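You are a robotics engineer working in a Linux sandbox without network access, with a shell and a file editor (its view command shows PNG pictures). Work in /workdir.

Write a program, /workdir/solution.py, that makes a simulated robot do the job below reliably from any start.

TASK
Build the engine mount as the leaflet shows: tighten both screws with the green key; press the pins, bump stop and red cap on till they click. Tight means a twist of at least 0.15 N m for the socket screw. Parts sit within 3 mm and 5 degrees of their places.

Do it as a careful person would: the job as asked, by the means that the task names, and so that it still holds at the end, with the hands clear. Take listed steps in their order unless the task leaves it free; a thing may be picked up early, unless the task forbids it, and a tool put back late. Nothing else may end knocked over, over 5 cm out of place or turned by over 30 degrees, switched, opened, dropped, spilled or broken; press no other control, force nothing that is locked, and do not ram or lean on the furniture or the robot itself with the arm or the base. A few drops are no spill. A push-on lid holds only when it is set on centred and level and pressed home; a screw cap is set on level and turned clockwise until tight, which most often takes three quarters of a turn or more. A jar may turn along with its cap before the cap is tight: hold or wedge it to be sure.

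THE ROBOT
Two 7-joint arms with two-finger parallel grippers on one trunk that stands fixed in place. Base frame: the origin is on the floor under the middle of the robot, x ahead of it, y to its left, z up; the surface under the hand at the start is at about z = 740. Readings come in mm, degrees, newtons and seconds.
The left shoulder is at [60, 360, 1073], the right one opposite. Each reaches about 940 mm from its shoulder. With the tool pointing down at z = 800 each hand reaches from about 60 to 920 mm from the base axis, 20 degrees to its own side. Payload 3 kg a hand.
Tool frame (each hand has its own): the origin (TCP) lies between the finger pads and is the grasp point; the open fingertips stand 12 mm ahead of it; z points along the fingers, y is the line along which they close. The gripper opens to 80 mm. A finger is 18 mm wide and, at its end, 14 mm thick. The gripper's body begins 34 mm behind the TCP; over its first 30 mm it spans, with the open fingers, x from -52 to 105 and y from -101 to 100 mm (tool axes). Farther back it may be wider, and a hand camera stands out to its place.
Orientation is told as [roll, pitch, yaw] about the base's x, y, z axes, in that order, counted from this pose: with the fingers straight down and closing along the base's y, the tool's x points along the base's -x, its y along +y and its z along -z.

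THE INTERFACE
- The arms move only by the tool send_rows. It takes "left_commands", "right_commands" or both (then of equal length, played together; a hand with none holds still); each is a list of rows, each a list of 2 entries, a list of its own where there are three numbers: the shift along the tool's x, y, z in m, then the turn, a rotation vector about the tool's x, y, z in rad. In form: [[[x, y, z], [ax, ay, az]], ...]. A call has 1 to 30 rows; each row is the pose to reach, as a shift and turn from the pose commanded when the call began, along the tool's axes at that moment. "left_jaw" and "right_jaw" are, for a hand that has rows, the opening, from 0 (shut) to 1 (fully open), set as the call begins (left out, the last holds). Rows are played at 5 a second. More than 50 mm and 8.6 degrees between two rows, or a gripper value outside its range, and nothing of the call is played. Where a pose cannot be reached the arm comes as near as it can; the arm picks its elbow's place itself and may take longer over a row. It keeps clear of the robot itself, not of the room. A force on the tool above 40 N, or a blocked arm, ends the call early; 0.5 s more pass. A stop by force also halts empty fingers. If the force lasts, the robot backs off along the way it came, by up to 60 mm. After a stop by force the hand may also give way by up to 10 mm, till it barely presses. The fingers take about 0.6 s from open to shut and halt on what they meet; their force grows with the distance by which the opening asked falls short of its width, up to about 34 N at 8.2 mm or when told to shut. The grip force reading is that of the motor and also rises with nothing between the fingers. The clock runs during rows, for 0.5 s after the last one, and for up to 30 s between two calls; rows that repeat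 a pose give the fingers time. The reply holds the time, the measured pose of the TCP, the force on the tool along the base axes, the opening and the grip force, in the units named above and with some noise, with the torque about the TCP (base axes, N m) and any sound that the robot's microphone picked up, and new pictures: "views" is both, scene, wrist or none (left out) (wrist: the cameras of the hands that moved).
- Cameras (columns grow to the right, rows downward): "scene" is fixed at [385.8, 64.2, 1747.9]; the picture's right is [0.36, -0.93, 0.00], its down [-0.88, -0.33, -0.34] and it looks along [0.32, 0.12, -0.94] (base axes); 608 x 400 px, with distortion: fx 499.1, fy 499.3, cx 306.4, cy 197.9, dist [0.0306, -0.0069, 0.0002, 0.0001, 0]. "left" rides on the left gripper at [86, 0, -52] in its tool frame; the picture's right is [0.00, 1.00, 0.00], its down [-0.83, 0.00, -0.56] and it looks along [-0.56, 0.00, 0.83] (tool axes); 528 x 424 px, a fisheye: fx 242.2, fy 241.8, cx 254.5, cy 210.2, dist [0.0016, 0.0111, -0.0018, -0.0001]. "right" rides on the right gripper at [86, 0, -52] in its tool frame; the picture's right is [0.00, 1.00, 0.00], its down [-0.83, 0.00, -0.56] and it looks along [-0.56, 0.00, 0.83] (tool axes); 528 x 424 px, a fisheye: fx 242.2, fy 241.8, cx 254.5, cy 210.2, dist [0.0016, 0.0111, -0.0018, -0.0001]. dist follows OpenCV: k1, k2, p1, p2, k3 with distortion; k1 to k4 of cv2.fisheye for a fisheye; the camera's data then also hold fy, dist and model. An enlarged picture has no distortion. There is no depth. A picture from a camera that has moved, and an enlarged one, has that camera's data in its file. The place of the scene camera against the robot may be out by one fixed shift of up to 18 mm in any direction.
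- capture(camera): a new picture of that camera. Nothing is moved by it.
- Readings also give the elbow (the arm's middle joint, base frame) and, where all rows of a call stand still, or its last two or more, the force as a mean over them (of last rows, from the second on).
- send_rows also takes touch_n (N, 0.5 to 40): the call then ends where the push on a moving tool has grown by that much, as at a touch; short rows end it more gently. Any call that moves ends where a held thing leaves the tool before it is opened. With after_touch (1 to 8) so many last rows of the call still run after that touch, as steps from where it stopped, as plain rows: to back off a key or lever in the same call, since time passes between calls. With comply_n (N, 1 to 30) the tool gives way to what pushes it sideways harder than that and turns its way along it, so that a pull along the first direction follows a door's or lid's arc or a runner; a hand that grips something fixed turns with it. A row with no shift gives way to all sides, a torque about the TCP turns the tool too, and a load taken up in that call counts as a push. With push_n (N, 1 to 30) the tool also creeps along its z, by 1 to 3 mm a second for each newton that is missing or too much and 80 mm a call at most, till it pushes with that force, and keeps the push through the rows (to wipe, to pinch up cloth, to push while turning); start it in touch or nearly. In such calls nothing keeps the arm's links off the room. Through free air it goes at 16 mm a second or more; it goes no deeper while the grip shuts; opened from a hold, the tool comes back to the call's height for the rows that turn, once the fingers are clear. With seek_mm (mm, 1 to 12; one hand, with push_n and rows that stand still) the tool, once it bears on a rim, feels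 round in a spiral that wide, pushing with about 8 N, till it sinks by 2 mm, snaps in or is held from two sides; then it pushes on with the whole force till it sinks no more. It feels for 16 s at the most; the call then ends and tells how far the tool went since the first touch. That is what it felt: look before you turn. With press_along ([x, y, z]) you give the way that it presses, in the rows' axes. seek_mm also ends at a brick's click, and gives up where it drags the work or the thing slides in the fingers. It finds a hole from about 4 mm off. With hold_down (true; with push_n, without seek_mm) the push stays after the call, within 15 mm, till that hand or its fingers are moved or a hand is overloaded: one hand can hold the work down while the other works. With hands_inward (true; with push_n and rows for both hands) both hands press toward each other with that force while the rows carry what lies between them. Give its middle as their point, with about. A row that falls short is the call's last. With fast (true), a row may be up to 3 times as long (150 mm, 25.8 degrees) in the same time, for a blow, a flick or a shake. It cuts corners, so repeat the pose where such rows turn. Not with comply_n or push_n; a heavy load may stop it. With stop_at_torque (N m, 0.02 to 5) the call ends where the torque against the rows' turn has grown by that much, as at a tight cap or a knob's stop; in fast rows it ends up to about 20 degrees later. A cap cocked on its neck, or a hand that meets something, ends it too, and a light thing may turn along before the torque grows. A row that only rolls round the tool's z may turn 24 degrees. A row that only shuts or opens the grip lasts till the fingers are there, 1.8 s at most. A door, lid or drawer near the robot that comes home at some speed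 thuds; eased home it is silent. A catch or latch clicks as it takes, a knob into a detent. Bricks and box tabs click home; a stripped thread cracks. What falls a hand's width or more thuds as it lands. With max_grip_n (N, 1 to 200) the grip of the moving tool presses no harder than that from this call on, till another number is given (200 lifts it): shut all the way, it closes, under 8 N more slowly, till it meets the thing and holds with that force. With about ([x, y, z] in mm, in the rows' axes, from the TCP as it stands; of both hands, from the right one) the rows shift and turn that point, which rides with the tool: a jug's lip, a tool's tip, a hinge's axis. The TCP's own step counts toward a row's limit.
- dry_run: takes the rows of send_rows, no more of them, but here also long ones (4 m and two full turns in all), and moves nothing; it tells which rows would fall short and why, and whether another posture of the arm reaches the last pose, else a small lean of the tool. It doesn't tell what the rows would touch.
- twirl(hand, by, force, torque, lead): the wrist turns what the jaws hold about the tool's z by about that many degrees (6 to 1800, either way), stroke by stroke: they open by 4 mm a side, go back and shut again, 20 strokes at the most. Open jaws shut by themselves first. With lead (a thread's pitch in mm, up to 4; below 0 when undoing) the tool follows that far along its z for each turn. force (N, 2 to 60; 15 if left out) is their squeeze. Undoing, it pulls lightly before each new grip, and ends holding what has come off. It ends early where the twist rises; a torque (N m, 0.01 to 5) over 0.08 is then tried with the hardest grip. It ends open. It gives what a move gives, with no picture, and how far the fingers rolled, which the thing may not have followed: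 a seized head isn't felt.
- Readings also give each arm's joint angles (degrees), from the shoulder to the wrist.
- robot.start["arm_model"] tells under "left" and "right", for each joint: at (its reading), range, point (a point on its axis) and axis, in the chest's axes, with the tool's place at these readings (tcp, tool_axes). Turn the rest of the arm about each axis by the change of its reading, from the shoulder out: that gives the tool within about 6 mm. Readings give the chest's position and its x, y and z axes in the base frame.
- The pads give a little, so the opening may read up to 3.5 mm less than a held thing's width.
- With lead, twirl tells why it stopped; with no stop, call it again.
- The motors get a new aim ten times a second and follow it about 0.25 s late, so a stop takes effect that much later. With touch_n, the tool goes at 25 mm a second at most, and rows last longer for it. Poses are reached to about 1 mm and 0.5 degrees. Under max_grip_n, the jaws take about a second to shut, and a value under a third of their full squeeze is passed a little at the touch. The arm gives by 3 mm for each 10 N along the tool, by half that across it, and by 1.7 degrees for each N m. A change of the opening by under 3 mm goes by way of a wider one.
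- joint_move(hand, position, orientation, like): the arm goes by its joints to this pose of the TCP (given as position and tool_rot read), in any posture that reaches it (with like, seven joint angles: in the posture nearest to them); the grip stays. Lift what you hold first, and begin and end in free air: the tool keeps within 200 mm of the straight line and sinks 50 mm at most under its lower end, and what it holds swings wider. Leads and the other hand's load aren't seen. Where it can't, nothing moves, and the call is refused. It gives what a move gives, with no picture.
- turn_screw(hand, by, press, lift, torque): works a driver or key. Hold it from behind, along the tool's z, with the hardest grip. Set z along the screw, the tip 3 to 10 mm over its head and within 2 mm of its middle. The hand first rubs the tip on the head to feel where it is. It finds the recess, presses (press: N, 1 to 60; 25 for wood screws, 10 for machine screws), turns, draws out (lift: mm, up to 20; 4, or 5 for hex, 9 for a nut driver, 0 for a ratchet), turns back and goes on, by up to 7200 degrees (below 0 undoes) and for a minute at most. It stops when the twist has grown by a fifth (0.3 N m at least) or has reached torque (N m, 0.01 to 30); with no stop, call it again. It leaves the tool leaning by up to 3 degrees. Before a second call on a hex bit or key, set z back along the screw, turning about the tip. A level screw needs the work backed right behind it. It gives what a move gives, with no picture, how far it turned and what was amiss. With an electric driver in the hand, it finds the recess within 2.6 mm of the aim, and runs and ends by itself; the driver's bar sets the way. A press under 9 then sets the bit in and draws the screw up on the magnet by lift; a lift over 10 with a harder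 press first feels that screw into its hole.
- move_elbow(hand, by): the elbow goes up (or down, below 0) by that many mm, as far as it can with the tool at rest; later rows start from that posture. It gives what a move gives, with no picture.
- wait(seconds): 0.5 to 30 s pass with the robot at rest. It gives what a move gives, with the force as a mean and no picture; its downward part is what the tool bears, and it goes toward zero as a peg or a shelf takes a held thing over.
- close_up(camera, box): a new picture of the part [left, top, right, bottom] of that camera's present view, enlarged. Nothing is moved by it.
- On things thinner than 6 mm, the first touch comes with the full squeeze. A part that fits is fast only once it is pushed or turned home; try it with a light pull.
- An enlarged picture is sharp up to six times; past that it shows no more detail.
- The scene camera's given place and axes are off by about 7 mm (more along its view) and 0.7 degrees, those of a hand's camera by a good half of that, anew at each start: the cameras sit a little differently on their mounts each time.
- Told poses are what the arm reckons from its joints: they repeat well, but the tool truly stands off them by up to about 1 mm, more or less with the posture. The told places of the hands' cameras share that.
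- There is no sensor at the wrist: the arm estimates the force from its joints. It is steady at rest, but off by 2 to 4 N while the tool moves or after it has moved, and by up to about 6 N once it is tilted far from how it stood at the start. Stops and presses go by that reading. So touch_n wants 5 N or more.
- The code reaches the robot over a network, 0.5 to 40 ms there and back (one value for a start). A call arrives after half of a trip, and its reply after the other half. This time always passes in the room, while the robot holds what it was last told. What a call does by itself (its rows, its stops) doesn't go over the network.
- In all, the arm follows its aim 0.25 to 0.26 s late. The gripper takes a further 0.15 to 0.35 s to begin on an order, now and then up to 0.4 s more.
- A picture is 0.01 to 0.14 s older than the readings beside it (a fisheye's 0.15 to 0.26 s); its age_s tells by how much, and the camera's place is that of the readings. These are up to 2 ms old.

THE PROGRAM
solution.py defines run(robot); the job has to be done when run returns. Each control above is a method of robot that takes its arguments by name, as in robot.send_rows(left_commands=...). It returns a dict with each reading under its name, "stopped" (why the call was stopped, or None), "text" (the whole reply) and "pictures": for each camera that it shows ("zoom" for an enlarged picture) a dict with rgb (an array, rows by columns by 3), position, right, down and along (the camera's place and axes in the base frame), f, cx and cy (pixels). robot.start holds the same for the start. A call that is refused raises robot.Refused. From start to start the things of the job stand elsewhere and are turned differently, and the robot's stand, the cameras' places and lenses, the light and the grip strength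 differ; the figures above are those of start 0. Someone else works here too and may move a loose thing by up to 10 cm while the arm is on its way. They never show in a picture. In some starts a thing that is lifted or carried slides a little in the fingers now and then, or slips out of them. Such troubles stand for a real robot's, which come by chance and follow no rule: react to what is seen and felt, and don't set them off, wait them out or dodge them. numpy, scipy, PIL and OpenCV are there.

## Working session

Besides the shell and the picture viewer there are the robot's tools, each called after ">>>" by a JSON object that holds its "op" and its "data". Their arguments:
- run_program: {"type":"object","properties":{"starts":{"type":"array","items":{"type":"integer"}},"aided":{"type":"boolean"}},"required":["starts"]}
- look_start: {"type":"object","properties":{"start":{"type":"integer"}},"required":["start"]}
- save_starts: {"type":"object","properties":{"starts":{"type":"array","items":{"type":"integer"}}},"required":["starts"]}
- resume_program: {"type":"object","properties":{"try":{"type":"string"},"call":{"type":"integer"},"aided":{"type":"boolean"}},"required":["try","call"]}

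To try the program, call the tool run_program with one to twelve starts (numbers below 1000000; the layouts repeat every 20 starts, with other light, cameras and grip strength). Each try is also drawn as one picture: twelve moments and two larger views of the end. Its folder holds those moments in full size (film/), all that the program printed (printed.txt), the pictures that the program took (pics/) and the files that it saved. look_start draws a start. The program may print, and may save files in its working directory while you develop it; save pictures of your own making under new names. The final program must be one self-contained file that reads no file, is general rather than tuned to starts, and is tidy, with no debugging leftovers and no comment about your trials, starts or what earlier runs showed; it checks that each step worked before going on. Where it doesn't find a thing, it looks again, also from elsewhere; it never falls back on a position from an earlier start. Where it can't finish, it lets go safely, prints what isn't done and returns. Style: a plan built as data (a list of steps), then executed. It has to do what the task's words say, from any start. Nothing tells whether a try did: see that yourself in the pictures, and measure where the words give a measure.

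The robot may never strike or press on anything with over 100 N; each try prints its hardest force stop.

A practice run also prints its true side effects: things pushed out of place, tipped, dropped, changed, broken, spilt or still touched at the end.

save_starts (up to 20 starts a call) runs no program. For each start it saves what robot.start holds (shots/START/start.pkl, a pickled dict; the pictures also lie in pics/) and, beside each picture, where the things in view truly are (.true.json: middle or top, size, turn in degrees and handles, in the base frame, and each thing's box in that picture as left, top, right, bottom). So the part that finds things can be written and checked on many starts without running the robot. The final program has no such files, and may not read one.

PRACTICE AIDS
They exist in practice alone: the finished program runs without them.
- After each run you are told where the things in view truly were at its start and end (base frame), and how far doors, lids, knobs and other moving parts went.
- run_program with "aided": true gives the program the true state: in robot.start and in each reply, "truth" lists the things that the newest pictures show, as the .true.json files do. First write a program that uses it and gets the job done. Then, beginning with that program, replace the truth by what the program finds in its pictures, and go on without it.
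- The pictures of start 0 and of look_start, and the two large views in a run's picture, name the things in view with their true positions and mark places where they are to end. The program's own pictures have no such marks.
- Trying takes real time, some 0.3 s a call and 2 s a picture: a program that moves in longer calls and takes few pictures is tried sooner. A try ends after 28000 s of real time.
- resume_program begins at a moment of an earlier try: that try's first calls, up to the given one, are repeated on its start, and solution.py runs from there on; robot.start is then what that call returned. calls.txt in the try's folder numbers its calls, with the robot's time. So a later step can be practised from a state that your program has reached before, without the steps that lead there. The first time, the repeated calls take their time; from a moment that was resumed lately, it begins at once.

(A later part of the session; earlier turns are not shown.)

```bash
cd /workdir && cat src/00*.py 2>/dev/null; cat src/10_geometry.py src/20_pictures.py
```

```text
import contextlib
import itertools
from dataclasses import dataclass, field, replace
from functools import cached_property

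import cv2
import numpy as np
from scipy import ndimage
from scipy.optimize import least_squares
from scipy.spatial.transform import Rotation

UP = np.array([0.0, 0.0, 1.0])
CUBE = np.array(list(itertools.product((-1.0, 1.0), repeat=3)))
TABLE = 740.0
SHOULDER = {"left": np.array([60.0, 360.0, 1073.0]), "right": np.array([60.0, -360.0, 1073.0])}


class Trouble(Exception):
    """A step did not work out."""


# ---------------------------------------------------------------- geometry

def unit(v):
    return v / np.linalg.norm(v, axis=-1, keepdims=True)


def dot(a, b):
    return (a * b).sum(-1)


def wrap(angle, period=360.0):
    return (angle + period / 2) % period - period / 2


def bearing(v):
    return np.degrees(np.arctan2(v[..., 1], v[..., 0]))


def spin(degrees):
    """The rotation about the vertical."""
    return Rotation.from_euler("z", degrees, degrees=True).as_matrix()


def turned(rotvec):
    return Rotation.from_rotvec(rotvec, degrees=True).as_matrix()


def rotation_vector(matrix):
    return Rotation.from_matrix(matrix).as_rotvec(degrees=True)


def at_height(point, z):
    return np.array([point[0], point[1], z], float)


@dataclass
class Pose:
    position: np.ndarray
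    axes: np.ndarray = field(default_factory=lambda: np.eye(3))

    def outward(self, points):
        return self.position + np.asarray(points, float) @ self.axes.T

    def inward(self, points):
        return (np.asarray(points, float) - self.position) @ self.axes

    def carrying(self, inner):
        """A pose given in this frame, in the frame around it."""
        return Pose(self.outward(inner.position), self.axes @ inner.axes)

    def relative(self, outer):
        """A pose given in the frame around this one, in this frame."""
        return Pose(self.inward(outer.position), self.axes.T @ outer.axes)

    def inverse(self):
        return self.relative(Pose(np.zeros(3)))

    def changed(self, change):
        return self.carrying(Pose(change[:3], turned(change[3:])))

    def spun(self, degrees):
        return Pose(self.position, self.axes @ spin(degrees))

    def at(self, point):
        """The pose of a point of this frame."""
        return Pose(self.outward(point), self.axes)

    @property
    def yaw(self):
        return float(bearing(self.axes[:, 0]))

    @property
    def tilt(self):
        return float(np.degrees(np.arccos(np.clip(self.axes[2, 2], -1, 1))))


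def tool_axes(heading, lean):
    """Tool axes (columns) with level jaws: the camera lies toward the heading, and the fingers lean that way."""
    heading, lean = np.broadcast_arrays(np.radians(heading), np.radians(lean))
    way = np.stack([np.cos(heading), np.sin(heading), np.zeros_like(heading)], -1)
    cos, sin = np.cos(lean)[..., None], np.sin(lean)[..., None]
    x, z = way * cos + UP * sin, way * sin - UP * cos
    return np.stack([x, np.cross(z, x), z], -1)


def upright_lean(held):
    """The lean at which a thing with this pose in the tool's frame is upright."""
    return np.degrees(np.arctan2(held.axes[0, 2], -held.axes[2, 2]))


def posture(side, tcp, heading, lean):
    """The wrist's distance from the shoulder and the joint angles, with the elbow at its highest."""
    upper, fore, wrist_offset, tool_length = 326.6, 392.8, 88.0, 207.0
    tcp, heading = np.asarray(tcp, float), np.asarray(heading, float)
    if side == "left":
        tcp, heading = tcp * [1, -1, 1], 360 - heading
    axes = tool_axes(heading, lean)
    x, z = axes[..., 0], axes[..., 2]
    flange = tcp - SHOULDER["right"] - tool_length * z
    forearm, out = unit(flange * [1, 1, 0]) + 0.3 * UP, 0.0
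    for _ in range(12):
        out = unit(out + 2 * (forearm - dot(forearm, z)[..., None] * z))
        wrist = flange - wrist_offset * out
        span = np.linalg.norm(wrist, axis=-1)
        radial, rise = unit(wrist * [1, 1, 0]), np.arcsin(wrist[..., 2] / span)
        at_wrist = np.arccos(np.clip((span ** 2 + fore ** 2 - upper ** 2) / (2 * span * fore), -1, 1))
        slope = rise - at_wrist - np.radians(12.1)
        forearm = radial * np.cos(slope)[..., None] + UP * np.sin(slope)[..., None]
    at_shoulder = np.arccos(np.clip((span ** 2 + upper ** 2 - fore ** 2) / (2 * span * upper), -1, 1))
    elbow_axis, wrist_axis = np.cross(UP, radial), np.cross(out, z)
    q1 = bearing(radial)
    q2 = 75.4 - np.degrees(rise + at_shoulder)
    q4 = 90 - np.degrees(slope) - q2
    q5 = np.degrees(np.arctan2(dot(np.cross(elbow_axis, wrist_axis), forearm), dot(elbow_axis, wrist_axis)))
    q6 = np.degrees(np.arctan2(dot(forearm, out), dot(forearm, z)))
    q7 = np.degrees(np.arctan2(dot(np.cross(x, out), z), -dot(out, x)))
    q7 = q1 + 180 - heading + wrap(q7 - (q1 + 180 - heading))
    return span, np.stack([q1, q2, 0 * q1, q4, q5, q6, q7], -1)


def ease(side, tcp, heading, lean):
    """How well the arm takes a pose: below 0 not at all, from 2 on with room to spare."""
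    span, q = posture(side, tcp, heading, lean)
    roll = q[..., 0] + 180 - (heading if side == "right" else 360 - heading)
    elbow_out = np.minimum.reduce([(roll + 222) / 10, (lean - 10) / 10 + 0 * roll, np.full_like(span, 0.9)])
    return np.minimum.reduce([(714 - span) / 8, (q[..., 5] - 2) / 10, np.maximum((q[..., 6] + 205) / 10, elbow_out),
                              (115 - q[..., 6]) / 10, (130 - np.abs(q[..., 4])) / 20, np.full_like(span, 3.0)])


def route(side, start, goal, loaded):
    """The easiest sweep about the shoulder between two (x, y, z, heading, lean); a load is not tipped needlessly."""
    def polar(stance):
        offset = stance[:3] - SHOULDER[side]
        return np.array([np.hypot(*offset[:2]), bearing(offset), stance[2], stance[3] - bearing(offset), stance[4]])

    first, last = polar(np.asarray(start, float)), polar(np.asarray(goal, float))
    corners = [np.linspace(first, last, 4)]
    for reach in (first[0], last[0], *range(560, 830, 30)):
        for lean in (first[4], last[4]) + (() if loaded and abs(first[4] - last[4]) < 30 else (0, 10, -10)):
            corners.append(np.linspace(first, last, 4))
            corners[-1][1:3, 0], corners[-1][1:3, 3], corners[-1][1:3, 4] = reach, (first[3], last[3]), lean
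    corners = np.array(corners)
    shares = np.linspace(0, 1, 13)[1:, None]
    paths = np.concatenate([corners[:, [i]] + shares * (corners[:, [i + 1]] - corners[:, [i]]) for i in range(3)], 1)
    reach, angle, z, heading, lean = np.moveaxis(paths, -1, 0)
    x, y = SHOULDER[side][:2, None, None] + reach * [np.cos(np.radians(angle)), np.sin(np.radians(angle))]
    eases = np.minimum(ease(side, np.stack([x, y, z], -1), heading + angle, lean), 1.5)
    detour = np.abs(np.diff(corners, axis=1)).sum(1) @ [0.0005, 0, 0, 0, 0.002]
    best = int(np.argmax(eases.min(1) + 0.3 * eases.mean(1) - detour))
    return np.stack([x, y, z, heading + angle, lean], -1)[best]


# ---------------------------------------------------------------- pictures

# The logarithms of red and of blue over green, less those of the table top.
PALETTE = {"table": (0, 0), "grey": (0.11, 0.10), "yellow": (0.28, -0.4), "red": (1.1, 0), "orange": (1.05, -0.65),
           "green": (-0.65, -0.4), "blue": (-0.7, 0.95)}


def tint(rgb):
    levels = np.log(cv2.GaussianBlur(rgb, (0, 0), 1.2) + 6)
    return levels[..., [0, 2]] - levels[..., [1]]


class Picture:
    """A picture with its camera.

    mount corrects the camera's told place (a shift and a turn in its own axes); blocks are boxes that hide things;
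    table_tint is how this camera renders the table top.
    """

    def __init__(self, data, mount=(0, 0, 0, 0, 0, 0), blocks=(), table_tint=None):
        self.data, self.blocks, self.table_tint, self.gradients = data, list(blocks), table_tint, {}
        self.rgb = np.asarray(data["rgb"], np.float32)
        told = np.column_stack([data["right"], data["down"], data["along"]])
        self.position = np.asarray(data["position"], float) + told @ mount[:3]
        self.axes = told @ turned(mount[3:])

    def project(self, points):
        data = self.data
        local = (np.asarray(points, float) - self.position) @ self.axes
        if data.get("model") == "fisheye":
            off_axis = np.hypot(local[..., 0], local[..., 1]) + 1e-9
            angle = np.arctan2(off_axis, local[..., 2])
            bent = angle * (1 + sum(k * angle ** (2 * i + 2) for i, k in enumerate(data["dist"])))
            flat = local[..., :2] * (bent / off_axis)[..., None]
        else:
            flat = local[..., :2] / np.maximum(local[..., 2:], 1e-3)
        return flat * [data["f"], data.get("fy", data["f"])] + [data["cx"], data["cy"]]

    def covers(self, pixels, border=2):
        rows, columns = self.rgb.shape[:2]
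        return np.all((pixels >= border) & (pixels <= [columns - 1 - border, rows - 1 - border]), axis=-1)

    def sees(self, points, blocks=()):
        seen = self.covers(self.project(points), 4)
        for pose, low, high in [*self.blocks, *blocks]:
            eye = pose.inward(self.position)
            way = (pose.inward(points[seen]) - eye + 1e-9).T
            first, second = (low - eye)[:, None] / way, (high - eye)[:, None] / way
            enters, leaves = np.minimum(first, second).max(0), np.maximum(first, second).min(0)
            seen[seen] = ~((enters < leaves) & (enters < 1) & (leaves > 0))
        return seen

    def sample(self, pixels, image=None):
        """The image's values at these pixels (rows by columns by 2)."""
        image = self.rgb if image is None else image
        return cv2.remap(image, pixels.astype(np.float32), None, cv2.INTER_LINEAR, borderMode=cv2.BORDER_REPLICATE)

    @cached_property
    def colours(self):
        """For each pixel, the number of the nearest colour in the palette."""
        shades = np.array(list(PALETTE.values()), np.float32)
        return (((tint(self.rgb) - self.table_tint)[..., None, :] - shades) ** 2).sum(-1).argmin(-1)

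    def shows(self, colour, points):
        """How much of that colour the picture has at these points (rows by columns by 3)."""
        return self.sample(self.project(points), np.float32(self.colours == list(PALETTE).index(colour)))

    def contrast(self, pixels, normals, signs, blur):
        """The step across each edge point, in grey levels; a sign tells on which side it must be brighter."""
        blur = round(max(blur, 0.8) * 4) / 4
        if blur not in self.gradients:
            soft = cv2.GaussianBlur(self.rgb, (0, 0), blur)
            self.gradients[blur] = [cv2.Sobel(soft, -1, *order) * blur * 2.5 / 8 for order in ((1, 0), (0, 1))]
        by_column, by_row = (self.sample(pixels, image) for image in self.gradients[blur])
        across = by_column * normals[..., :1] + by_row * normals[..., 1:]
        along = by_row * normals[..., :1] - by_column * normals[..., 1:]
        step = np.where(signs == 0, np.sqrt((across ** 2).mean(-1)), signs * across.mean(-1))
        return np.maximum(step - 0.5 * np.sqrt((along ** 2).mean(-1)), 0)

    def scores(self, shape, pose, shifts, tolerance):
        """How well a shape's edges show, from 0 to 1, at each shift from a pose."""
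        edges = visible_edges(shape, self, pose)
        if len(edges) < 8:
            return np.zeros(len(shifts))
        pixels = self.project(pose.outward(edges[:, :3]) + shifts[:, None])
        blur = 0.6 * tolerance / pixel_size(self, pose.position)
        contrast = self.contrast(pixels, edge_pixels(self, pose, edges)[1], edges[:, 6], blur)
        return (contrast / (contrast + 12)).mean(1)

    @cached_property
    def slopes(self):
        """The slopes of the logarithm of each colour, by column and by row."""
        soft = cv2.GaussianBlur(np.log(self.rgb + 10), (0, 0), 1.2)
        return np.array([cv2.Sobel(soft, -1, *order) * 3 / 8 for order in ((1, 0), (0, 1))])

    @property
    def steepness(self):
        return np.sqrt((self.slopes ** 2).sum(0).mean(-1))


class Outlines:
    """The edges of a picture that have plain ground beyond them: a faint outline counts, and a highlight doesn't."""

    def __init__(self, picture, point):
        self.picture, self.millimetre, self.widened = picture, 1 / pixel_size(picture, point), {}
        busy, self.maps = cv2.GaussianBlur(picture.steepness, (0, 0), 1.5), []
        for angle in np.arange(16) * 22.5:
            ways = np.float32(spin(angle)[:2, :2].T)
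            across, along = np.sqrt((np.tensordot(ways, picture.slopes, 1) ** 2).mean(-1))
            beyond = ndimage.shift(busy, -max(1.6 * self.millimetre, 6) * ways[0, ::-1], order=0)
            step = np.maximum(across - along, 0)
            self.maps.append(step ** 2 / (step ** 2 + 0.02 ** 2 + 0.8 * beyond ** 2))

    def scores(self, shape, pose, shifts, tolerance):
        """How well a shape's edges show, from 0 to 1, at each shift from a pose."""
        radius = max(int(0.7 * tolerance * self.millimetre), 1)
        if radius not in self.widened:
            disc = cv2.getStructuringElement(cv2.MORPH_ELLIPSE, (2 * radius + 1,) * 2)
            self.widened[radius] = np.array([cv2.GaussianBlur(cv2.dilate(one, disc), (0, 0), radius / 2) for one in self.maps])
        edges = shape(pose.inward(self.picture.position))
        edges = edges[::max(1, len(edges) // 60)]
        ways = np.round(bearing(edge_pixels(self.picture, pose, edges)[1]) / 22.5).astype(int) % 16
        pixels = self.picture.project(pose.outward(edges[:, :3]) + shifts[:, None]) + 0.5
        columns, rows = np.clip(pixels, 0, np.array(self.maps[0].shape[::-1]) - 1).astype(int).transpose(2, 0, 1)
        return self.widened[radius][ways, rows, columns].mean(1)


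# ---------------------------------------------------------------- fitting edge models to pictures
# A shape is a function of the eye's place that gives its visible edge points: rows of (point, tangent, sign).
# Outlines run anticlockwise as seen; sign +1 means brighter outside, -1 brighter inside, 0 either.

def circle(centre, radius, sign=0, toward=None, spread=90):
    """A level circle, or the arc of it that lies toward a point."""
    middle, spread = (0, 180) if toward is None else (bearing(toward - np.asarray(centre, float)), spread)
    count = max(6, int((24 + 3 * radius) * spread / 180))
    angle = np.radians(middle + spread * (2 * np.arange(count) + 1 - count) / count)
    cos, sin, zero = np.cos(angle), np.sin(angle), np.zeros(count)
    return np.column_stack([centre + radius * np.stack([cos, sin, zero], 1), -sin, cos, zero, zero + sign])


def line(start, end, sign=0, pitch=2.0):
    start, end = np.asarray(start, float), np.asarray(end, float)
    count = max(3, int(np.linalg.norm(end - start) / pitch))
    points = start + (end - start) * ((np.arange(count) + 0.5) / count)[:, None]
    return np.column_stack([points, np.tile([*unit(end - start), sign], (count, 1))])


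def rectangle(low, high, z, sign=0, pitch=2.0):
    corners = [(low[0], low[1], z), (high[0], low[1], z), (high[0], high[1], z), (low[0], high[1], z)]
    return np.vstack([line(a, b, sign, pitch) for a, b in zip(corners, corners[1:] + corners[:1])])


def lathed(profile):
    """Points on a turned body, given by the (radius, height) corners of its profile."""
    angle = np.linspace(0, 2 * np.pi, 72, endpoint=False)
    return np.vstack([np.column_stack([r * np.cos(angle), r * np.sin(angle), 0 * angle + z]) for r, z in profile])


def silhouette(bodies, eye, sign=0, pitch=1.0):
    """The joint silhouette of convex bodies, each given by points on it."""
    middle = np.vstack(bodies).mean(0)
    toward = unit(eye - middle)
    right = unit(np.cross(UP, toward) + [1e-6, 0, 0])

    def flat(points):
        return (points - eye) @ np.column_stack([right, np.cross(toward, right)]) / ((eye - points) @ toward)[:, None]

    hulls = [points[cv2.convexHull(np.float32(flat(points)), returnPoints=False).ravel()] for points in bodies]
    hulls, outlines = [np.vstack([hull, hull[:1]]) for hull in hulls], []
    for hull in hulls:
        steps = np.diff(hull, axis=0)
        run = np.concatenate([[0], np.cumsum(np.linalg.norm(steps - np.outer(steps @ toward, toward), axis=1))])
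        ticks = np.arange(pitch / 2, run[-1], pitch)
        edges = np.column_stack([*(np.interp(ticks, run, column) for column in hull.T),
                                 unit(steps[np.searchsorted(run, ticks) - 1]), 0 * ticks + sign])
        for corners in (flat(other) for other in hulls if other is not hull):
            normals = unit(np.diff(corners, axis=0)[:, ::-1] * [1, -1])
            beyond = (flat(edges[:, :3]) @ normals.T - dot(corners[1:], normals)).max(1)
            edges = edges[beyond * np.linalg.norm(eye - middle) > 0.15]
        outlines.append(edges)
    return np.vstack(outlines)


def behind_cylinder(edges, eye, radius, low, high, centre=(0, 0)):
    """Which edge points an upright cylinder hides."""
    shares = np.linspace(0.003, 0.45, 60)[:, None, None]
    on_the_way = edges[:, :3] + (eye - edges[:, :3]) * shares
    inside = np.linalg.norm(on_the_way[..., :2] - centre, axis=-1) < radius
    return (inside & (on_the_way[..., 2] > low) & (on_the_way[..., 2] < high)).any(0)


def placed(shape, pose):
    """A shape that has this pose in the frame in which it is fitted."""
    def moved(eye):
        edges = shape(pose.inward(eye))
        return np.column_stack([pose.outward(edges[:, :3]), edges[:, 3:6] @ pose.axes.T, edges[:, 6]])

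    return moved


def edge_pixels(picture, pose, edges):
    pixels = picture.project(pose.outward(edges[:, :3]))
    tangents = unit(picture.project(pose.outward(edges[:, :3] + 0.01 * edges[:, 3:6])) - pixels)
    return pixels, tangents[:, ::-1] * [-1, 1]


def visible_edges(shape, picture, pose):
    edges = shape(pose.inward(picture.position))
    return edges[picture.sees(pose.outward(edges[:, :3]))]


def pixel_size(picture, point):
    """Millimetres to a pixel at this point."""
    return 1 / np.linalg.norm(picture.project(point + picture.axes[:, 0]) - picture.project(point))


def search(shape, pictures, poses, shifts, tolerance):
    """The best of these poses, each shifted by these vectors."""
    scores = np.array([sum(picture.scores(shape, pose, shifts, tolerance) for picture in pictures) for pose in poses])
    if not scores.any():
        return poses[len(poses) // 2]
    number, shift = np.unravel_index(scores.argmax(), scores.shape)
    return Pose(poses[number].position + shifts[shift], poses[number].axes)


def grid(ranges, step, axes=np.eye(3)):
    """Shifts within these ranges along these axes."""
    ticks = [np.arange(-int(reach / step), int(reach / step) + 1) * step for reach in ranges]
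    return np.stack(np.meshgrid(*ticks), -1).reshape(-1, 3) @ axes.T


def nearest_edges(picture, pose, edges, reach):
    """Where each edge point shows in the picture, its normal there, and how clear it is (0 to 1)."""
    pixels, normals = edge_pixels(picture, pose, edges)
    offsets = np.arange(-np.ceil(reach) - 1, np.ceil(reach) + 1.1, 0.5)
    contrast = picture.contrast(pixels[:, None] + normals[:, None] * offsets[:, None], normals[:, None],
                                edges[:, 6:], 1.0)
    before, here, after = contrast[:, :-2], contrast[:, 1:-1], contrast[:, 2:]
    worth = np.where((here > before) & (here >= after), here / (here + 25), 0) / (1 + (offsets[1:-1] / reach) ** 2)
    row, peak = np.arange(len(edges)), worth.argmax(1)
    before, here, after = before[row, peak], here[row, peak], after[row, peak]
    offset = offsets[1:-1][peak] + 0.25 * (after - before) / np.maximum(2 * here - before - after, 1e-3)
    clarity = np.where(worth[row, peak] > 0, here ** 2 / (here ** 2 + 8 ** 2), 0)
    return pixels + normals * offset[:, None], normals, clarity


def agreement(shape, picture, pose, tolerance=0.5):
    """The share of a shape's edge points that show within so many mm of their places."""
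    edges = visible_edges(shape, picture, pose)
    if len(edges) < 8:
        return 0.0
    return nearest_edges(picture, pose, edges, max(tolerance / pixel_size(picture, pose.position), 1.5))[2].mean()


def refine(shape, pictures, pose, doubt, reach=1.0, prior=None):
    """Draws a pose onto the edges near it.

    doubt is how far it may lie from the prior (mm along, degrees about the prior's axes). Gives the pose and the
    share of its edge points that the pictures confirm.
    """
    prior, doubt = prior or pose, np.maximum(doubt, 1e-3)
    change = np.concatenate([prior.inward(pose.position), rotation_vector(prior.axes.T @ pose.axes)])
    confirmed = 0.0
    for share in (1, 1, 0.6, 0.4, 0.3, 0.3):
        pose = prior.changed(change)
        normal, pull, hits = np.diag(doubt ** -2.0), -change * doubt ** -2.0, []
        for picture in pictures:
            edges = visible_edges(shape, picture, pose)
            if len(edges) < 8:
                continue
            window = max(share * reach / pixel_size(picture, pose.position), 1.5)
            found, normals, clarity = nearest_edges(picture, pose, edges, window)
            pixels = picture.project(pose.outward(edges[:, :3]))
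            slopes = np.column_stack([
                dot(picture.project(prior.changed(change + nudge).outward(edges[:, :3])) - pixels, normals) / 0.01
                for nudge in 0.01 * np.eye(6)])
            gaps = dot(found - pixels, normals)
            weights = clarity / (1 + (2 * gaps / window) ** 2) ** 2
            normal += slopes.T @ (slopes * weights[:, None])
            pull += slopes.T @ (gaps * weights)
            hits.append(clarity * (np.abs(gaps) < 0.7 * window))
        if not hits:
            return pose, 0.0
        change, confirmed = change + np.linalg.solve(normal, pull), np.concatenate(hits).mean()
    return prior.changed(change), confirmed
```

```bash
cd /workdir && cat src/30_shapes.py src/40_hand.py
```

```text
# ---------------------------------------------------------------- the things
# Each thing has its origin in the middle of the face that it rests on; x runs across a long thing, y along it.

POSTS = np.array([[0, 45, 0], [0, -45, 0]], float)
POST_TOP = 72.0
BOLTS = np.array([[x, y, 13.3] for x in (-43, 43) for y in (-106, 106)], float)
TRAY_HOLES = np.array([[x, y, 16] for x in (-24, 24) for y in (-44, 0, 44)], float)
PIN_HOLES = np.array([[-53, 48, 13], [-53, -48, 13]], float)
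STOP_HOLE = np.array([-53, 16, 13], float)
STUD = np.array([-53, -18, 13], float)
STAND_TOP = 28.0
HANDLE = 86.0
SOCKET_DEPTH = 5.5
THREAD_PITCH = 1.25


def round_shape(radius, sign=0):
    return lambda eye: circle((0, 0, 0), radius, sign)


def fixture_shape(eye):
    return np.vstack([circle(bolt, 2.2, 1) for bolt in BOLTS])


def finger_shape(eye):
    """The faces of the shut fingers' pads that the hand's camera sees, in the tool's frame."""
    return np.vstack([line((8.8, -8.25, -4), (8.8, -8.25, 9), pitch=0.5), line((8.8, 8.25, -4), (8.8, 8.25, 9), pitch=0.5)])


def tray_shape(eye):
    return rectangle((-40, -60), (40, 60), 16)


def stand_shape(eye):
    return rectangle((-16, -16), (16, 16), STAND_TOP, pitch=1.0)


def post_shape(eye):
    return np.vstack([circle((0, 0, 0), 6.0), circle((0, 0, 0), 4.25)])


def stud_shape(eye):
    return circle((0, 0, 0), 3.5)


def faces(eye, way=1):
    """Whether a thing's upper face (or with -1 its lower face) shows well from this place."""
    return way * eye[2] > 0.4 * np.linalg.norm(eye)


def ring_shape(eye):
    rim = silhouette([lathed([(18.6, 0), (19.7, 1), (19.7, 8.6), (18.4, 10)])], eye, 1)
    return np.vstack([rim, circle((0, 0, 10), 8.3)]) if faces(eye) else rim


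def bush_shape(eye):
    rim = silhouette([lathed([(13.1, 0), (14, 0.9), (14, 31.1), (13.1, 32)])], eye, pitch=1.5)
    return np.vstack([circle((0, 0, 32), 12.7, 1), circle((0, 0, 32), 9.2, -1), rim[rim[:, 2] < 30]]) if faces(eye) else rim


def arm_shape(eye):
    deck = [line((-71, -60, 13), (-22, -60, 13)), line((-22, 60, 13), (-71, 60, 13)), line((-71, 60, 13), (-71, -60, 13))]
    deck = np.vstack(deck + [circle(hole, 5.1) for hole in (*PIN_HOLES, STOP_HOLE)])
    for post in POSTS:
        deck = deck[~behind_cylinder(deck, eye, 22.5, 0, 32, post[:2])]
    return np.vstack([deck] + [circle(post + 32 * UP, radius) for post in POSTS for radius in (16, 21)])


def plate_shape(eye):
    corners = np.array(list(itertools.product((-19, 19), (-66, 66), (0, 5))), float)
    return np.vstack([silhouette([corners], eye, pitch=2.0)] + [circle(post + 5 * UP, 5.2) for post in POSTS])


def pegged(profile, length, eye, sign, pitch):
    """The silhouette of a turned body with a peg under it."""
    return silhouette([lathed(profile), lathed([(3.3, -length), (4, 0.7 - length), (4, 0)])], eye, sign, pitch)


def hole_shape(eye):
    return np.vstack([circle((0, 0, 0), 5.2), circle((0, 0, -1), 4.2)])


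def bore_shape(eye):
    """A post's bore, as it shows through the plate's hole."""
    return circle((0, 0, -5.7), 3.55)


def screw_shape(eye):
    edges = pegged([(6.4, 0), (6.4, 7.6), (6.0, 8)], 12, eye, 1, 0.5)
    edges[np.abs(edges[:, 2] - 0.5) < 0.6, 6] = 0
    top = [circle((0, 0, 7.8), 6.2, 0, eye, 60), circle((0, 0, 8), 3.7, 1), circle((0, 0, 8), 3.7, 1, eye, 60)]
    return np.vstack([edges, *top]) if faces(eye) else edges


def head_shape(eye):
    edges = screw_shape(eye)
    return edges[edges[:, 2] >= 0]


def pin_shape(eye):
    edges = pegged([(6.5, 0), (6.5, 12.7), (3, 19)], 10, eye, 0, 0.7)
    return np.vstack([edges, circle((0, 0, 19), 3.0)]) if faces(eye) else edges


def stop_shape(eye):
    return pegged([(13, 0), (13, 10.5), (9, 18.7), (5, 20.8)], 10, eye, 0, 1.0)


def cap_shape(eye):
    edges = silhouette([lathed([(7, 0), (7.5, 0.5), (7.5, 18.2), (5, 21)])], eye, 0, 0.7)
    return np.vstack([edges, circle((0, 0, 0), 4.2, -1)]) if faces(eye, -1) else edges


HANDLE_BODY = (CUBE[:, None] * [3.6, 29.25, 4.6]
               + 5.4 * unit(np.array(list(itertools.product((-1, 0, 1), repeat=3))) + 1e-9)).reshape(-1, 3)
SHAFT_BODY = np.array([(radius * np.sin(angle), radius * np.cos(angle), z - HANDLE) for angle in np.radians(range(0, 360, 60))
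                       for radius, z in ((2.9, 0), (3.35, 0.6), (3.35, HANDLE))])


def handle_shape(eye):
    """The key's handle, about its middle."""
    return silhouette([HANDLE_BODY], eye, 0, 1.5)


def tip_shape(eye):
    """The end of the key's shaft, about the middle of the handle."""
    edges = silhouette([SHAFT_BODY], eye, 1, 0.3)
    return edges[edges[:, 2] < 5 - HANDLE]


def key_shape(eye):
    edges = silhouette([HANDLE_BODY + HANDLE * UP, SHAFT_BODY + HANDLE * UP], eye)
    edges[:, 6] = edges[:, 2] < HANDLE - 11
    return edges


@dataclass
class Body:
    """An upright prism: a rectangle of these half sizes, grown by a radius. Its top's colour helps to find it."""
    top: float
    half: tuple = (0, 0)
    radius: float = 0
    centre: tuple = (0, 0)
    colour: str = None
    hole: float = 0
    low: float = 0

    def distance(self, points):
        beyond = np.abs(points[..., :2] - self.centre) - self.half
        return np.linalg.norm(np.maximum(beyond, 0), axis=-1) + np.minimum(beyond.max(-1), 0) - self.radius


@dataclass(frozen=True)
class Grip:
    """A way to hold a thing, in its frame.

    width is the gap between the fingers, tip the height of their ends, turn the hand's heading and place the TCP's.
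    The thing may turn out narrower by slack.
    """
    width: float
    tip: float
    turn: float = 0
    drawback: float = 0
    place: tuple = (0, 0)
    leans: range = range(-10, 50, 5)
    slack: float = 5

    def point(self, lean):
        """Where the TCP is."""
        return at_height(self.place, self.tip + 12 * np.cos(np.radians(lean)) + 8.8 * abs(np.sin(np.radians(lean))))

    def tcp(self, pose, heading, lean):
        """The TCP's place on a thing at this pose; a hand that leans far grips with the lowest corner of its pads."""
        corner = tool_axes(heading, lean) @ [-8.8, 0, 12] * [1, 1, 0]
        return pose.outward(self.point(lean)) - corner * (lean > 36)


@dataclass(eq=False)
class Kind:
    """period is the turn after which it looks the same (0 if it is round); peg is how far it reaches below its origin.

    waist is where on its axis it is gripped after a fall, and rests are the tilts at which it then comes to rest.
    A fallen thing has a kind of its own, and inner is its true pose in that kind's frame.
    """
    name: str
    shape: object
    bodies: list
    period: int = 0
    grips: tuple = ()
    peg: float = 0
    waist: float = 0
    rests: tuple = (0,)
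    inner: Pose = None

    @property
    def height(self):
        return max(body.top for body in self.bodies)

    @property
    def radius(self):
        return max(np.linalg.norm(np.abs(body.centre) + body.half) + body.radius for body in self.bodies)

    @property
    def size(self):
        """How far it reaches from its middle, however it lies."""
        return max(self.radius, 0.7 * self.height)


FIXTURE = Kind("fixture", fixture_shape, [
    Body(12, (52, 115)), Body(20, (42, 85)), Body(20, (22, 97)),
    *(Body(12, (4, 112), centre=(x, 0), colour="blue") for x in (-47, 47)),
    *(Body(12, (48, 7), centre=(0, y), colour="blue") for y in (-106, 106)),
    *(Body(POST_TOP, radius=7, centre=post[:2]) for post in POSTS)], 180)
TRAY = Kind("tray", tray_shape, [Body(16, (40, 60), colour="grey"), Body(6, (12, 82))], 180)
STAND = Kind("key stand", stand_shape, [Body(STAND_TOP, (16, 16)), Body(6, (12, 38))], 180)
KEY = Kind("key", key_shape, [Body(96, (6, 32), 3, colour="green", low=76), Body(76, radius=3.5)], 180,
           tuple(Grip(70, 71.7, turn, leans=range(-40, -15, 5)) for turn in (0, 180)), waist=HANDLE, rests=(0, 90))
RING = Kind("ring", ring_shape, [Body(10, radius=20, colour="grey", hole=8)], 0, (Grip(40, 2), Grip(40, 4.5, 0, 0.3)), waist=5)
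BUSH = Kind("bush", bush_shape, [Body(32, radius=14, colour="grey", hole=7)], 0, (Grip(28, 14), Grip(28, 22, 0, 0.3)),
            waist=20, rests=(0, 90))
ARM = Kind("cast arm", arm_shape, [
    *(Body(32, radius=22, centre=post[:2], colour="grey", hole=15) for post in POSTS), Body(28, (10, 24)),
    Body(13, (24.5, 60), centre=(-46.5, 0), colour="grey"), Body(13, (12, 30), centre=(-20, 0)),
    Body(29, radius=4, centre=STUD[:2])], 360, (
    *(Grip(20, 15.5, turn, leans=range(-10, 40, 5)) for turn in (90, 270)),
    # Round an eye the hand reaches farther; one fingertip rests on the deck, so that the arm can't sag.
    *(Grip(44, 13.1, 45 * way, 0.35, (-4.6, -49.6 * way), range(20, 40, 5)) for way in (1, -1))), waist=22)
PLATE = Kind("plate", plate_shape, [Body(5, (19, 66), colour="yellow"), Body(17, (7, 20))], 180,
             (Grip(40, 7), Grip(14, 7, 90), Grip(40, 7, 180), Grip(14, 7, 270)), waist=13)
SCREW = Kind("screw", screw_shape, [Body(8, radius=6.5)], 0, (Grip(13, 1),), 12, 5, (0, 35, 74, 180))
PIN = Kind("pin", pin_shape, [Body(19, radius=6.5)], 0, (Grip(13, 3),), 10, 8, (0, 35, 90))
STOP = Kind("bump stop", stop_shape, [Body(15, radius=13, colour="orange"), Body(21, radius=9)], 0, (Grip(26, 2),),
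            10, 7, (0, 45, 90, 116, 150, 180))
CAP = Kind("cap", cap_shape, [Body(15, radius=7.5, colour="red"), Body(21, radius=7.5)], 0,
           (Grip(15, 6), Grip(15, 11, 0, 0.3)), waist=15, rests=(0, 90, 180))
PARTS = (ARM, PLATE, RING, BUSH, CAP, STOP, SCREW, PIN)


@dataclass(eq=False)
class Thing:
    kind: Kind
    pose: Pose

    def clearance(self, points):
        """How far these points keep from it; a gap above it counts threefold."""
        local = self.pose.inward(points)
        return np.min([np.maximum(body.distance(local), 3 * (local[..., 2] - body.top))
                       for body in self.kind.bodies], axis=0)

    def blocks(self, margin=0.0):
        """Its bodies as boxes."""
        spans = [(body, np.add(body.half, body.radius + margin)) for body in self.kind.bodies]
        return [(self.pose, np.append(body.centre - span, body.low - margin), np.append(body.centre + span, body.top + margin))
                for body, span in spans]

    def rim(self):
        """Points round the tops of its bodies."""
        ways = np.array([spin(angle)[:2, 0] for angle in range(5, 360, 15)])
        return self.pose.outward([[*(body.centre + np.sign(way) * body.half + body.radius * way), body.top]
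                                  for body in self.kind.bodies for way in ways])

    def lowest(self):
        """The height of its lowest point."""
        edges = self.kind.shape(self.pose.inward(self.pose.position + [900, 0, 0]))
        return min(self.pose.outward(edges[:, :3])[:, 2].min(), self.pose.position[2])

    def frame(self, margin):
        """The corners of the box round it."""
        return np.vstack([pose.outward(list(itertools.product(*zip(low, high)))) for pose, low, high in self.blocks(margin)])


# ---------------------------------------------------------------- the hands

class Hand:
    """One arm with its gripper and camera.

    aim is the commanded TCP; load is the thing in the fingers, hold the grip on it and held its pose in the tool's frame.
    """

    def __init__(self, robot, side):
        self.robot, self.side, self.reply = robot, side, robot.start
        self.aim, self.aim_axes = self.tcp, self.axes
        self.heading = self.lean = None
        self.read_attitude(180)
        self.mount, self.finger_offset, self.table_tint = np.zeros(6), np.zeros(3), None
        self.load = self.hold = self.held = None
        self.sounds, self.asides = [], [0, 12, -12]
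        first = Picture(robot.start["pictures"][side])
        self.lens = first.data
        self.camera_place = (first.position - self.tcp) @ self.axes
        self.camera_axes = self.axes.T @ first.axes

    def reading(self, name):
        return np.array(self.reply[f"{self.side}_{name}"], float)

    @property
    def tcp(self):
        return self.reading("position")

    @property
    def axes(self):
        return Rotation.from_euler("xyz", self.reading("tool_rot"), degrees=True).as_matrix() @ np.diag([-1.0, 1, -1])

    @property
    def tool(self):
        return Pose(self.tcp, self.axes)

    @property
    def stance(self):
        return np.array([*self.aim, self.heading, self.lean])

    @property
    def width(self):
        return float(self.reading("width"))

    @property
    def force(self):
        return self.reading("contact_force")

    @property
    def load_pose(self):
        return self.tool.carrying(self.held)

    def holds(self):
        return self.load is not None and -self.hold.slack < self.width - self.hold.width < 3

    def tcp_for(self, position, heading=None, lean=None):
        """The TCP at which the held thing is at this place."""
        axes = self.axes if heading is None else tool_axes(heading, self.lean if lean is None else lean)
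        return position - axes @ self.held.position

    def play(self, poses, opening=None, **options):
        """Sends (tcp, axes) as rows; tells whether something stopped them."""
        for first in range(0, len(poses), 30):
            batch = poses[first:first + 30]
            rows = [[((tcp - self.aim) @ self.aim_axes / 1000).tolist(),
                     np.radians(rotation_vector(self.aim_axes.T @ axes)).tolist()] for tcp, axes in batch]
            call = {f"{self.side}_commands": rows, **options}
            if opening is not None:
                call[f"{self.side}_jaw"] = float(np.clip(opening / 80, 0, 1))
            self.reply = self.robot.send_rows(**call)
            self.sounds.append(self.reply.get("heard") or "")
            if self.reply["stopped"]:
                self.take_up(batch)
                return True
            self.aim, self.aim_axes = batch[-1]
        return False

    def take_up(self, poses):
        """Reckons the commanded pose after these rows were stopped."""
        if "on the row's line" in self.reply["stopped"]:
            poses = [(self.aim, self.aim_axes), *poses]
            shares = np.linspace(0, 1, 21)
            between = [(tcp + share * (next_tcp - tcp), axes @ turned(share * rotation_vector(axes.T @ next_axes)))
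                       for (tcp, axes), (next_tcp, next_axes) in zip(poses, poses[1:]) for share in shares]
            tcp, axes = self.tcp, self.axes
            self.aim, self.aim_axes = min(between, key=lambda pose: np.linalg.norm(pose[0] - tcp)
                                          + 2 * np.linalg.norm(rotation_vector(pose[1].T @ axes)))
        else:
            self.aim, self.aim_axes = self.tcp, self.axes

    def recentre(self):
        """In free air: draws the reckoned command toward the measured pose, so that errors don't add up."""
        share = np.clip(np.linalg.norm(self.tcp - self.aim) / 2, 0.4, 1)
        self.aim = self.aim + share * (self.tcp - self.aim)
        self.aim_axes = self.aim_axes @ turned(share * rotation_vector(self.aim_axes.T @ self.axes))

    def follow(self, path, step=40.0, turn=7.0, rest=1, **options):
        """Goes along a path of (x, y, z, heading, lean) at so many mm and degrees a row."""
        path = np.vstack([self.stance, path])
        gaps = np.diff(path, axis=0)
        rows = np.maximum(np.linalg.norm(gaps[:, :3], axis=1) / step, np.linalg.norm(gaps[:, 3:], axis=1) / turn)
        clock = np.concatenate([[0], np.cumsum(rows + 1e-6)])
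        ticks = np.linspace(0, clock[-1], int(np.ceil(clock[-1])) + 1)
        points = np.column_stack([np.interp(ticks, clock, column) for column in path.T])
        axes = tool_axes(points[:, 3], points[:, 4])
        slant = rotation_vector(self.aim_axes.T @ axes[0])
        levelling = np.linspace(0, 1, 1 + int(np.ceil((np.linalg.norm(slant) - 0.5) / 6)))[1:]
        poses = [(self.aim, self.aim_axes @ turned(share * slant)) for share in levelling] + list(zip(points[1:, :3], axes[1:]))
        stopped = self.play(poses + poses[-1:] * rest, **options)
        self.heading, self.lean = path[-1, 3:]
        if stopped:
            apart = np.linalg.norm(points[:, :3] - self.tcp, axis=1) + 100 * np.linalg.norm(axes - self.axes, axis=(1, 2))
            self.read_attitude(points[apart.argmin(), 3])
        return stopped

    def read_attitude(self, near):
        """Sets heading and lean by the commanded axes, counting whole turns from a heading near it."""
        self.heading = near + wrap(bearing(self.aim_axes[:, 0]) - near)
        self.lean = np.degrees(np.arcsin(self.aim_axes[2, 0]))

    def untangle(self, tcp):
        """Goes by the joints to a place, pointing down, in the posture that the arm had at the start."""
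        self.reply = self.robot.joint_move(hand=self.side, position=tcp.tolist(), orientation=[0, 0, 0],
                                           like=list(self.robot.start[f"{self.side}_joint angles"]))
        self.aim, self.aim_axes = self.tcp, self.axes
        self.read_attitude(180)

    def move(self, tcp, heading=None, lean=None, **options):
        heading = self.heading if heading is None else heading
        lean = self.lean if lean is None else lean
        return self.follow([[*tcp, heading, lean]], **options)

    def grip(self, opening, rows=4, **options):
        self.play([(self.aim, self.aim_axes)] * rows, opening=opening, **options)

    def turn_load(self, places, headings, **options):
        """Turns the held thing about the vertical through a place, or through one for each heading."""
        places = np.broadcast_to(places, (len(headings), 3))
        return self.follow([[*self.tcp_for(place, heading), heading, self.lean] for place, heading in zip(places, headings)],
                           **options)

    def lower(self, position, force, straight=False, step=2.5):
        """Lowers the held thing to a place, or straight down to its height, till it meets this force."""
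        tcp = self.tcp_for(position)
        path = [at_height(self.tcp, tcp[2])] if straight else [at_height(tcp, self.aim[2]), tcp]
        touched = self.follow([[*point, self.heading, self.lean] for point in path], step, touch_n=force)
        note("lowered", touched, self.load_pose.position - position, hand=self)
        if not self.holds():
            raise Trouble(f"the {self.load.kind.name} slipped out of the fingers")
        return touched

    def feel_in(self, force, reach=3):
        """Presses down and feels round for the way in; if there is none, goes back to where it began."""
        start = self.tcp
        self.play([(self.aim, self.aim_axes)] * 3, push_n=force, seek_mm=reach, press_along=(-UP @ self.aim_axes).tolist())
        self.aim, self.aim_axes = self.tcp, self.axes
        note("felt", self.tcp - start, hand=self, text=True)
        if self.tcp[2] > start[2] - 0.8 and np.linalg.norm(self.tcp - start) > 2:
            self.follow([[*(place + UP), self.heading, self.lean] for place in (self.tcp, start)], step=3)

    def look(self, points, blocks=()):
        """An enlarged picture of the hand's camera that holds these points, once the arm has settled."""
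        self.reply = self.robot.wait(seconds=0.8)
        lens = dict(self.lens, position=self.tcp + self.axes @ self.camera_place)
        lens["right"], lens["down"], lens["along"] = (self.axes @ self.camera_axes).T
        pixels = Picture(lens, self.mount).project(points).reshape(-1, 2)
        size = np.array(self.lens["rgb"].shape[1::-1])
        middle = (pixels.min(0) + pixels.max(0)) / 2
        half = np.maximum(np.ptp(pixels, axis=0) / 2, 30)
        low, high = np.clip(middle - half, 0, size - 30), np.clip(middle + half, 30, size)
        reply = self.robot.close_up(camera=self.side, box=[int(v) for v in (*low, *high)])
        data = dict(reply["pictures"]["zoom"], position=lens["position"])
        return Picture(data, self.mount, [*self.blocks(), *blocks], self.table_tint)

    def blocks(self):
        """The fingers and the palm as boxes, a little enlarged."""
        tool, half = self.tool.at(self.finger_offset), self.width / 2
        boxes = [((-10, half - 1.2, -7), (10, half + 15, 12.5)), ((-11.5, half + 7, -34), (11.5, half + 26, -5)),
                 ((-20, 0, -100), (20, 103, -32))]
        return [(tool, *np.sort(np.array(box) * [1, way, 1], axis=0)) for box in boxes for way in (1, -1)]


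class Sighting:
    """A picture of the thing in a hand, and the poses that it may have there, about the middle of the grip."""

    def __init__(self, hand, hiding=()):
        kind = hand.load.kind
        self.hand, self.picture = hand, hand.look(Thing(kind, hand.load_pose).frame(9), hiding)
        self.pivot = Pose(hand.load_pose.outward([*hand.hold.place, (hand.hold.tip + kind.height) / 2]), spin(hand.heading))
        self.inner = self.pivot.relative(hand.load_pose)
        self.shape = placed(kind.shape, self.inner)
        self.turns = [self.pivot.spun(turn) for turn in (np.arange(-3, 3.1, 0.75) if kind is ARM else (0,))]
        self.looseness = np.array([0.5, 3 if kind is ARM else 0.3, 1]) * (kind.period > 0)

    def fit(self, poses, shifts, step, doubt, prior):
        pose = search(self.shape, [self.picture], poses, shifts, step)
        pose, _ = refine(self.shape, [self.picture], pose, doubt, 1.0, prior)
        return pose, agreement(self.shape, self.picture, pose)

    def shifted(self, reach):
        return self.fit(self.turns, grid([reach, 1.2, 0], 0.2, self.pivot.axes), 0.45, [2, 1, 0, *self.looseness], self.pivot)

    def sunk(self):
        shifts = grid([0, 0.8, 5], 0.2, self.pivot.axes) - 3 * UP
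        return self.fit(self.turns, shifts, 0.45, [0, 1, 3, *self.looseness], self.pivot)

    def swung(self):
        swings = [self.pivot.changed(np.array([0, 0, 0, 0, angle, 0])) for angle in range(-32, 33, 4)]
        return self.fit(swings, grid([7, 0.8, 7], 0.8, self.pivot.axes), 1.0, [2, 1, 2, *np.maximum(self.looseness, [0, 4, 0])], None)

    def accept(self, pose):
        self.hand.held = self.hand.tool.relative(pose.carrying(self.inner))
```

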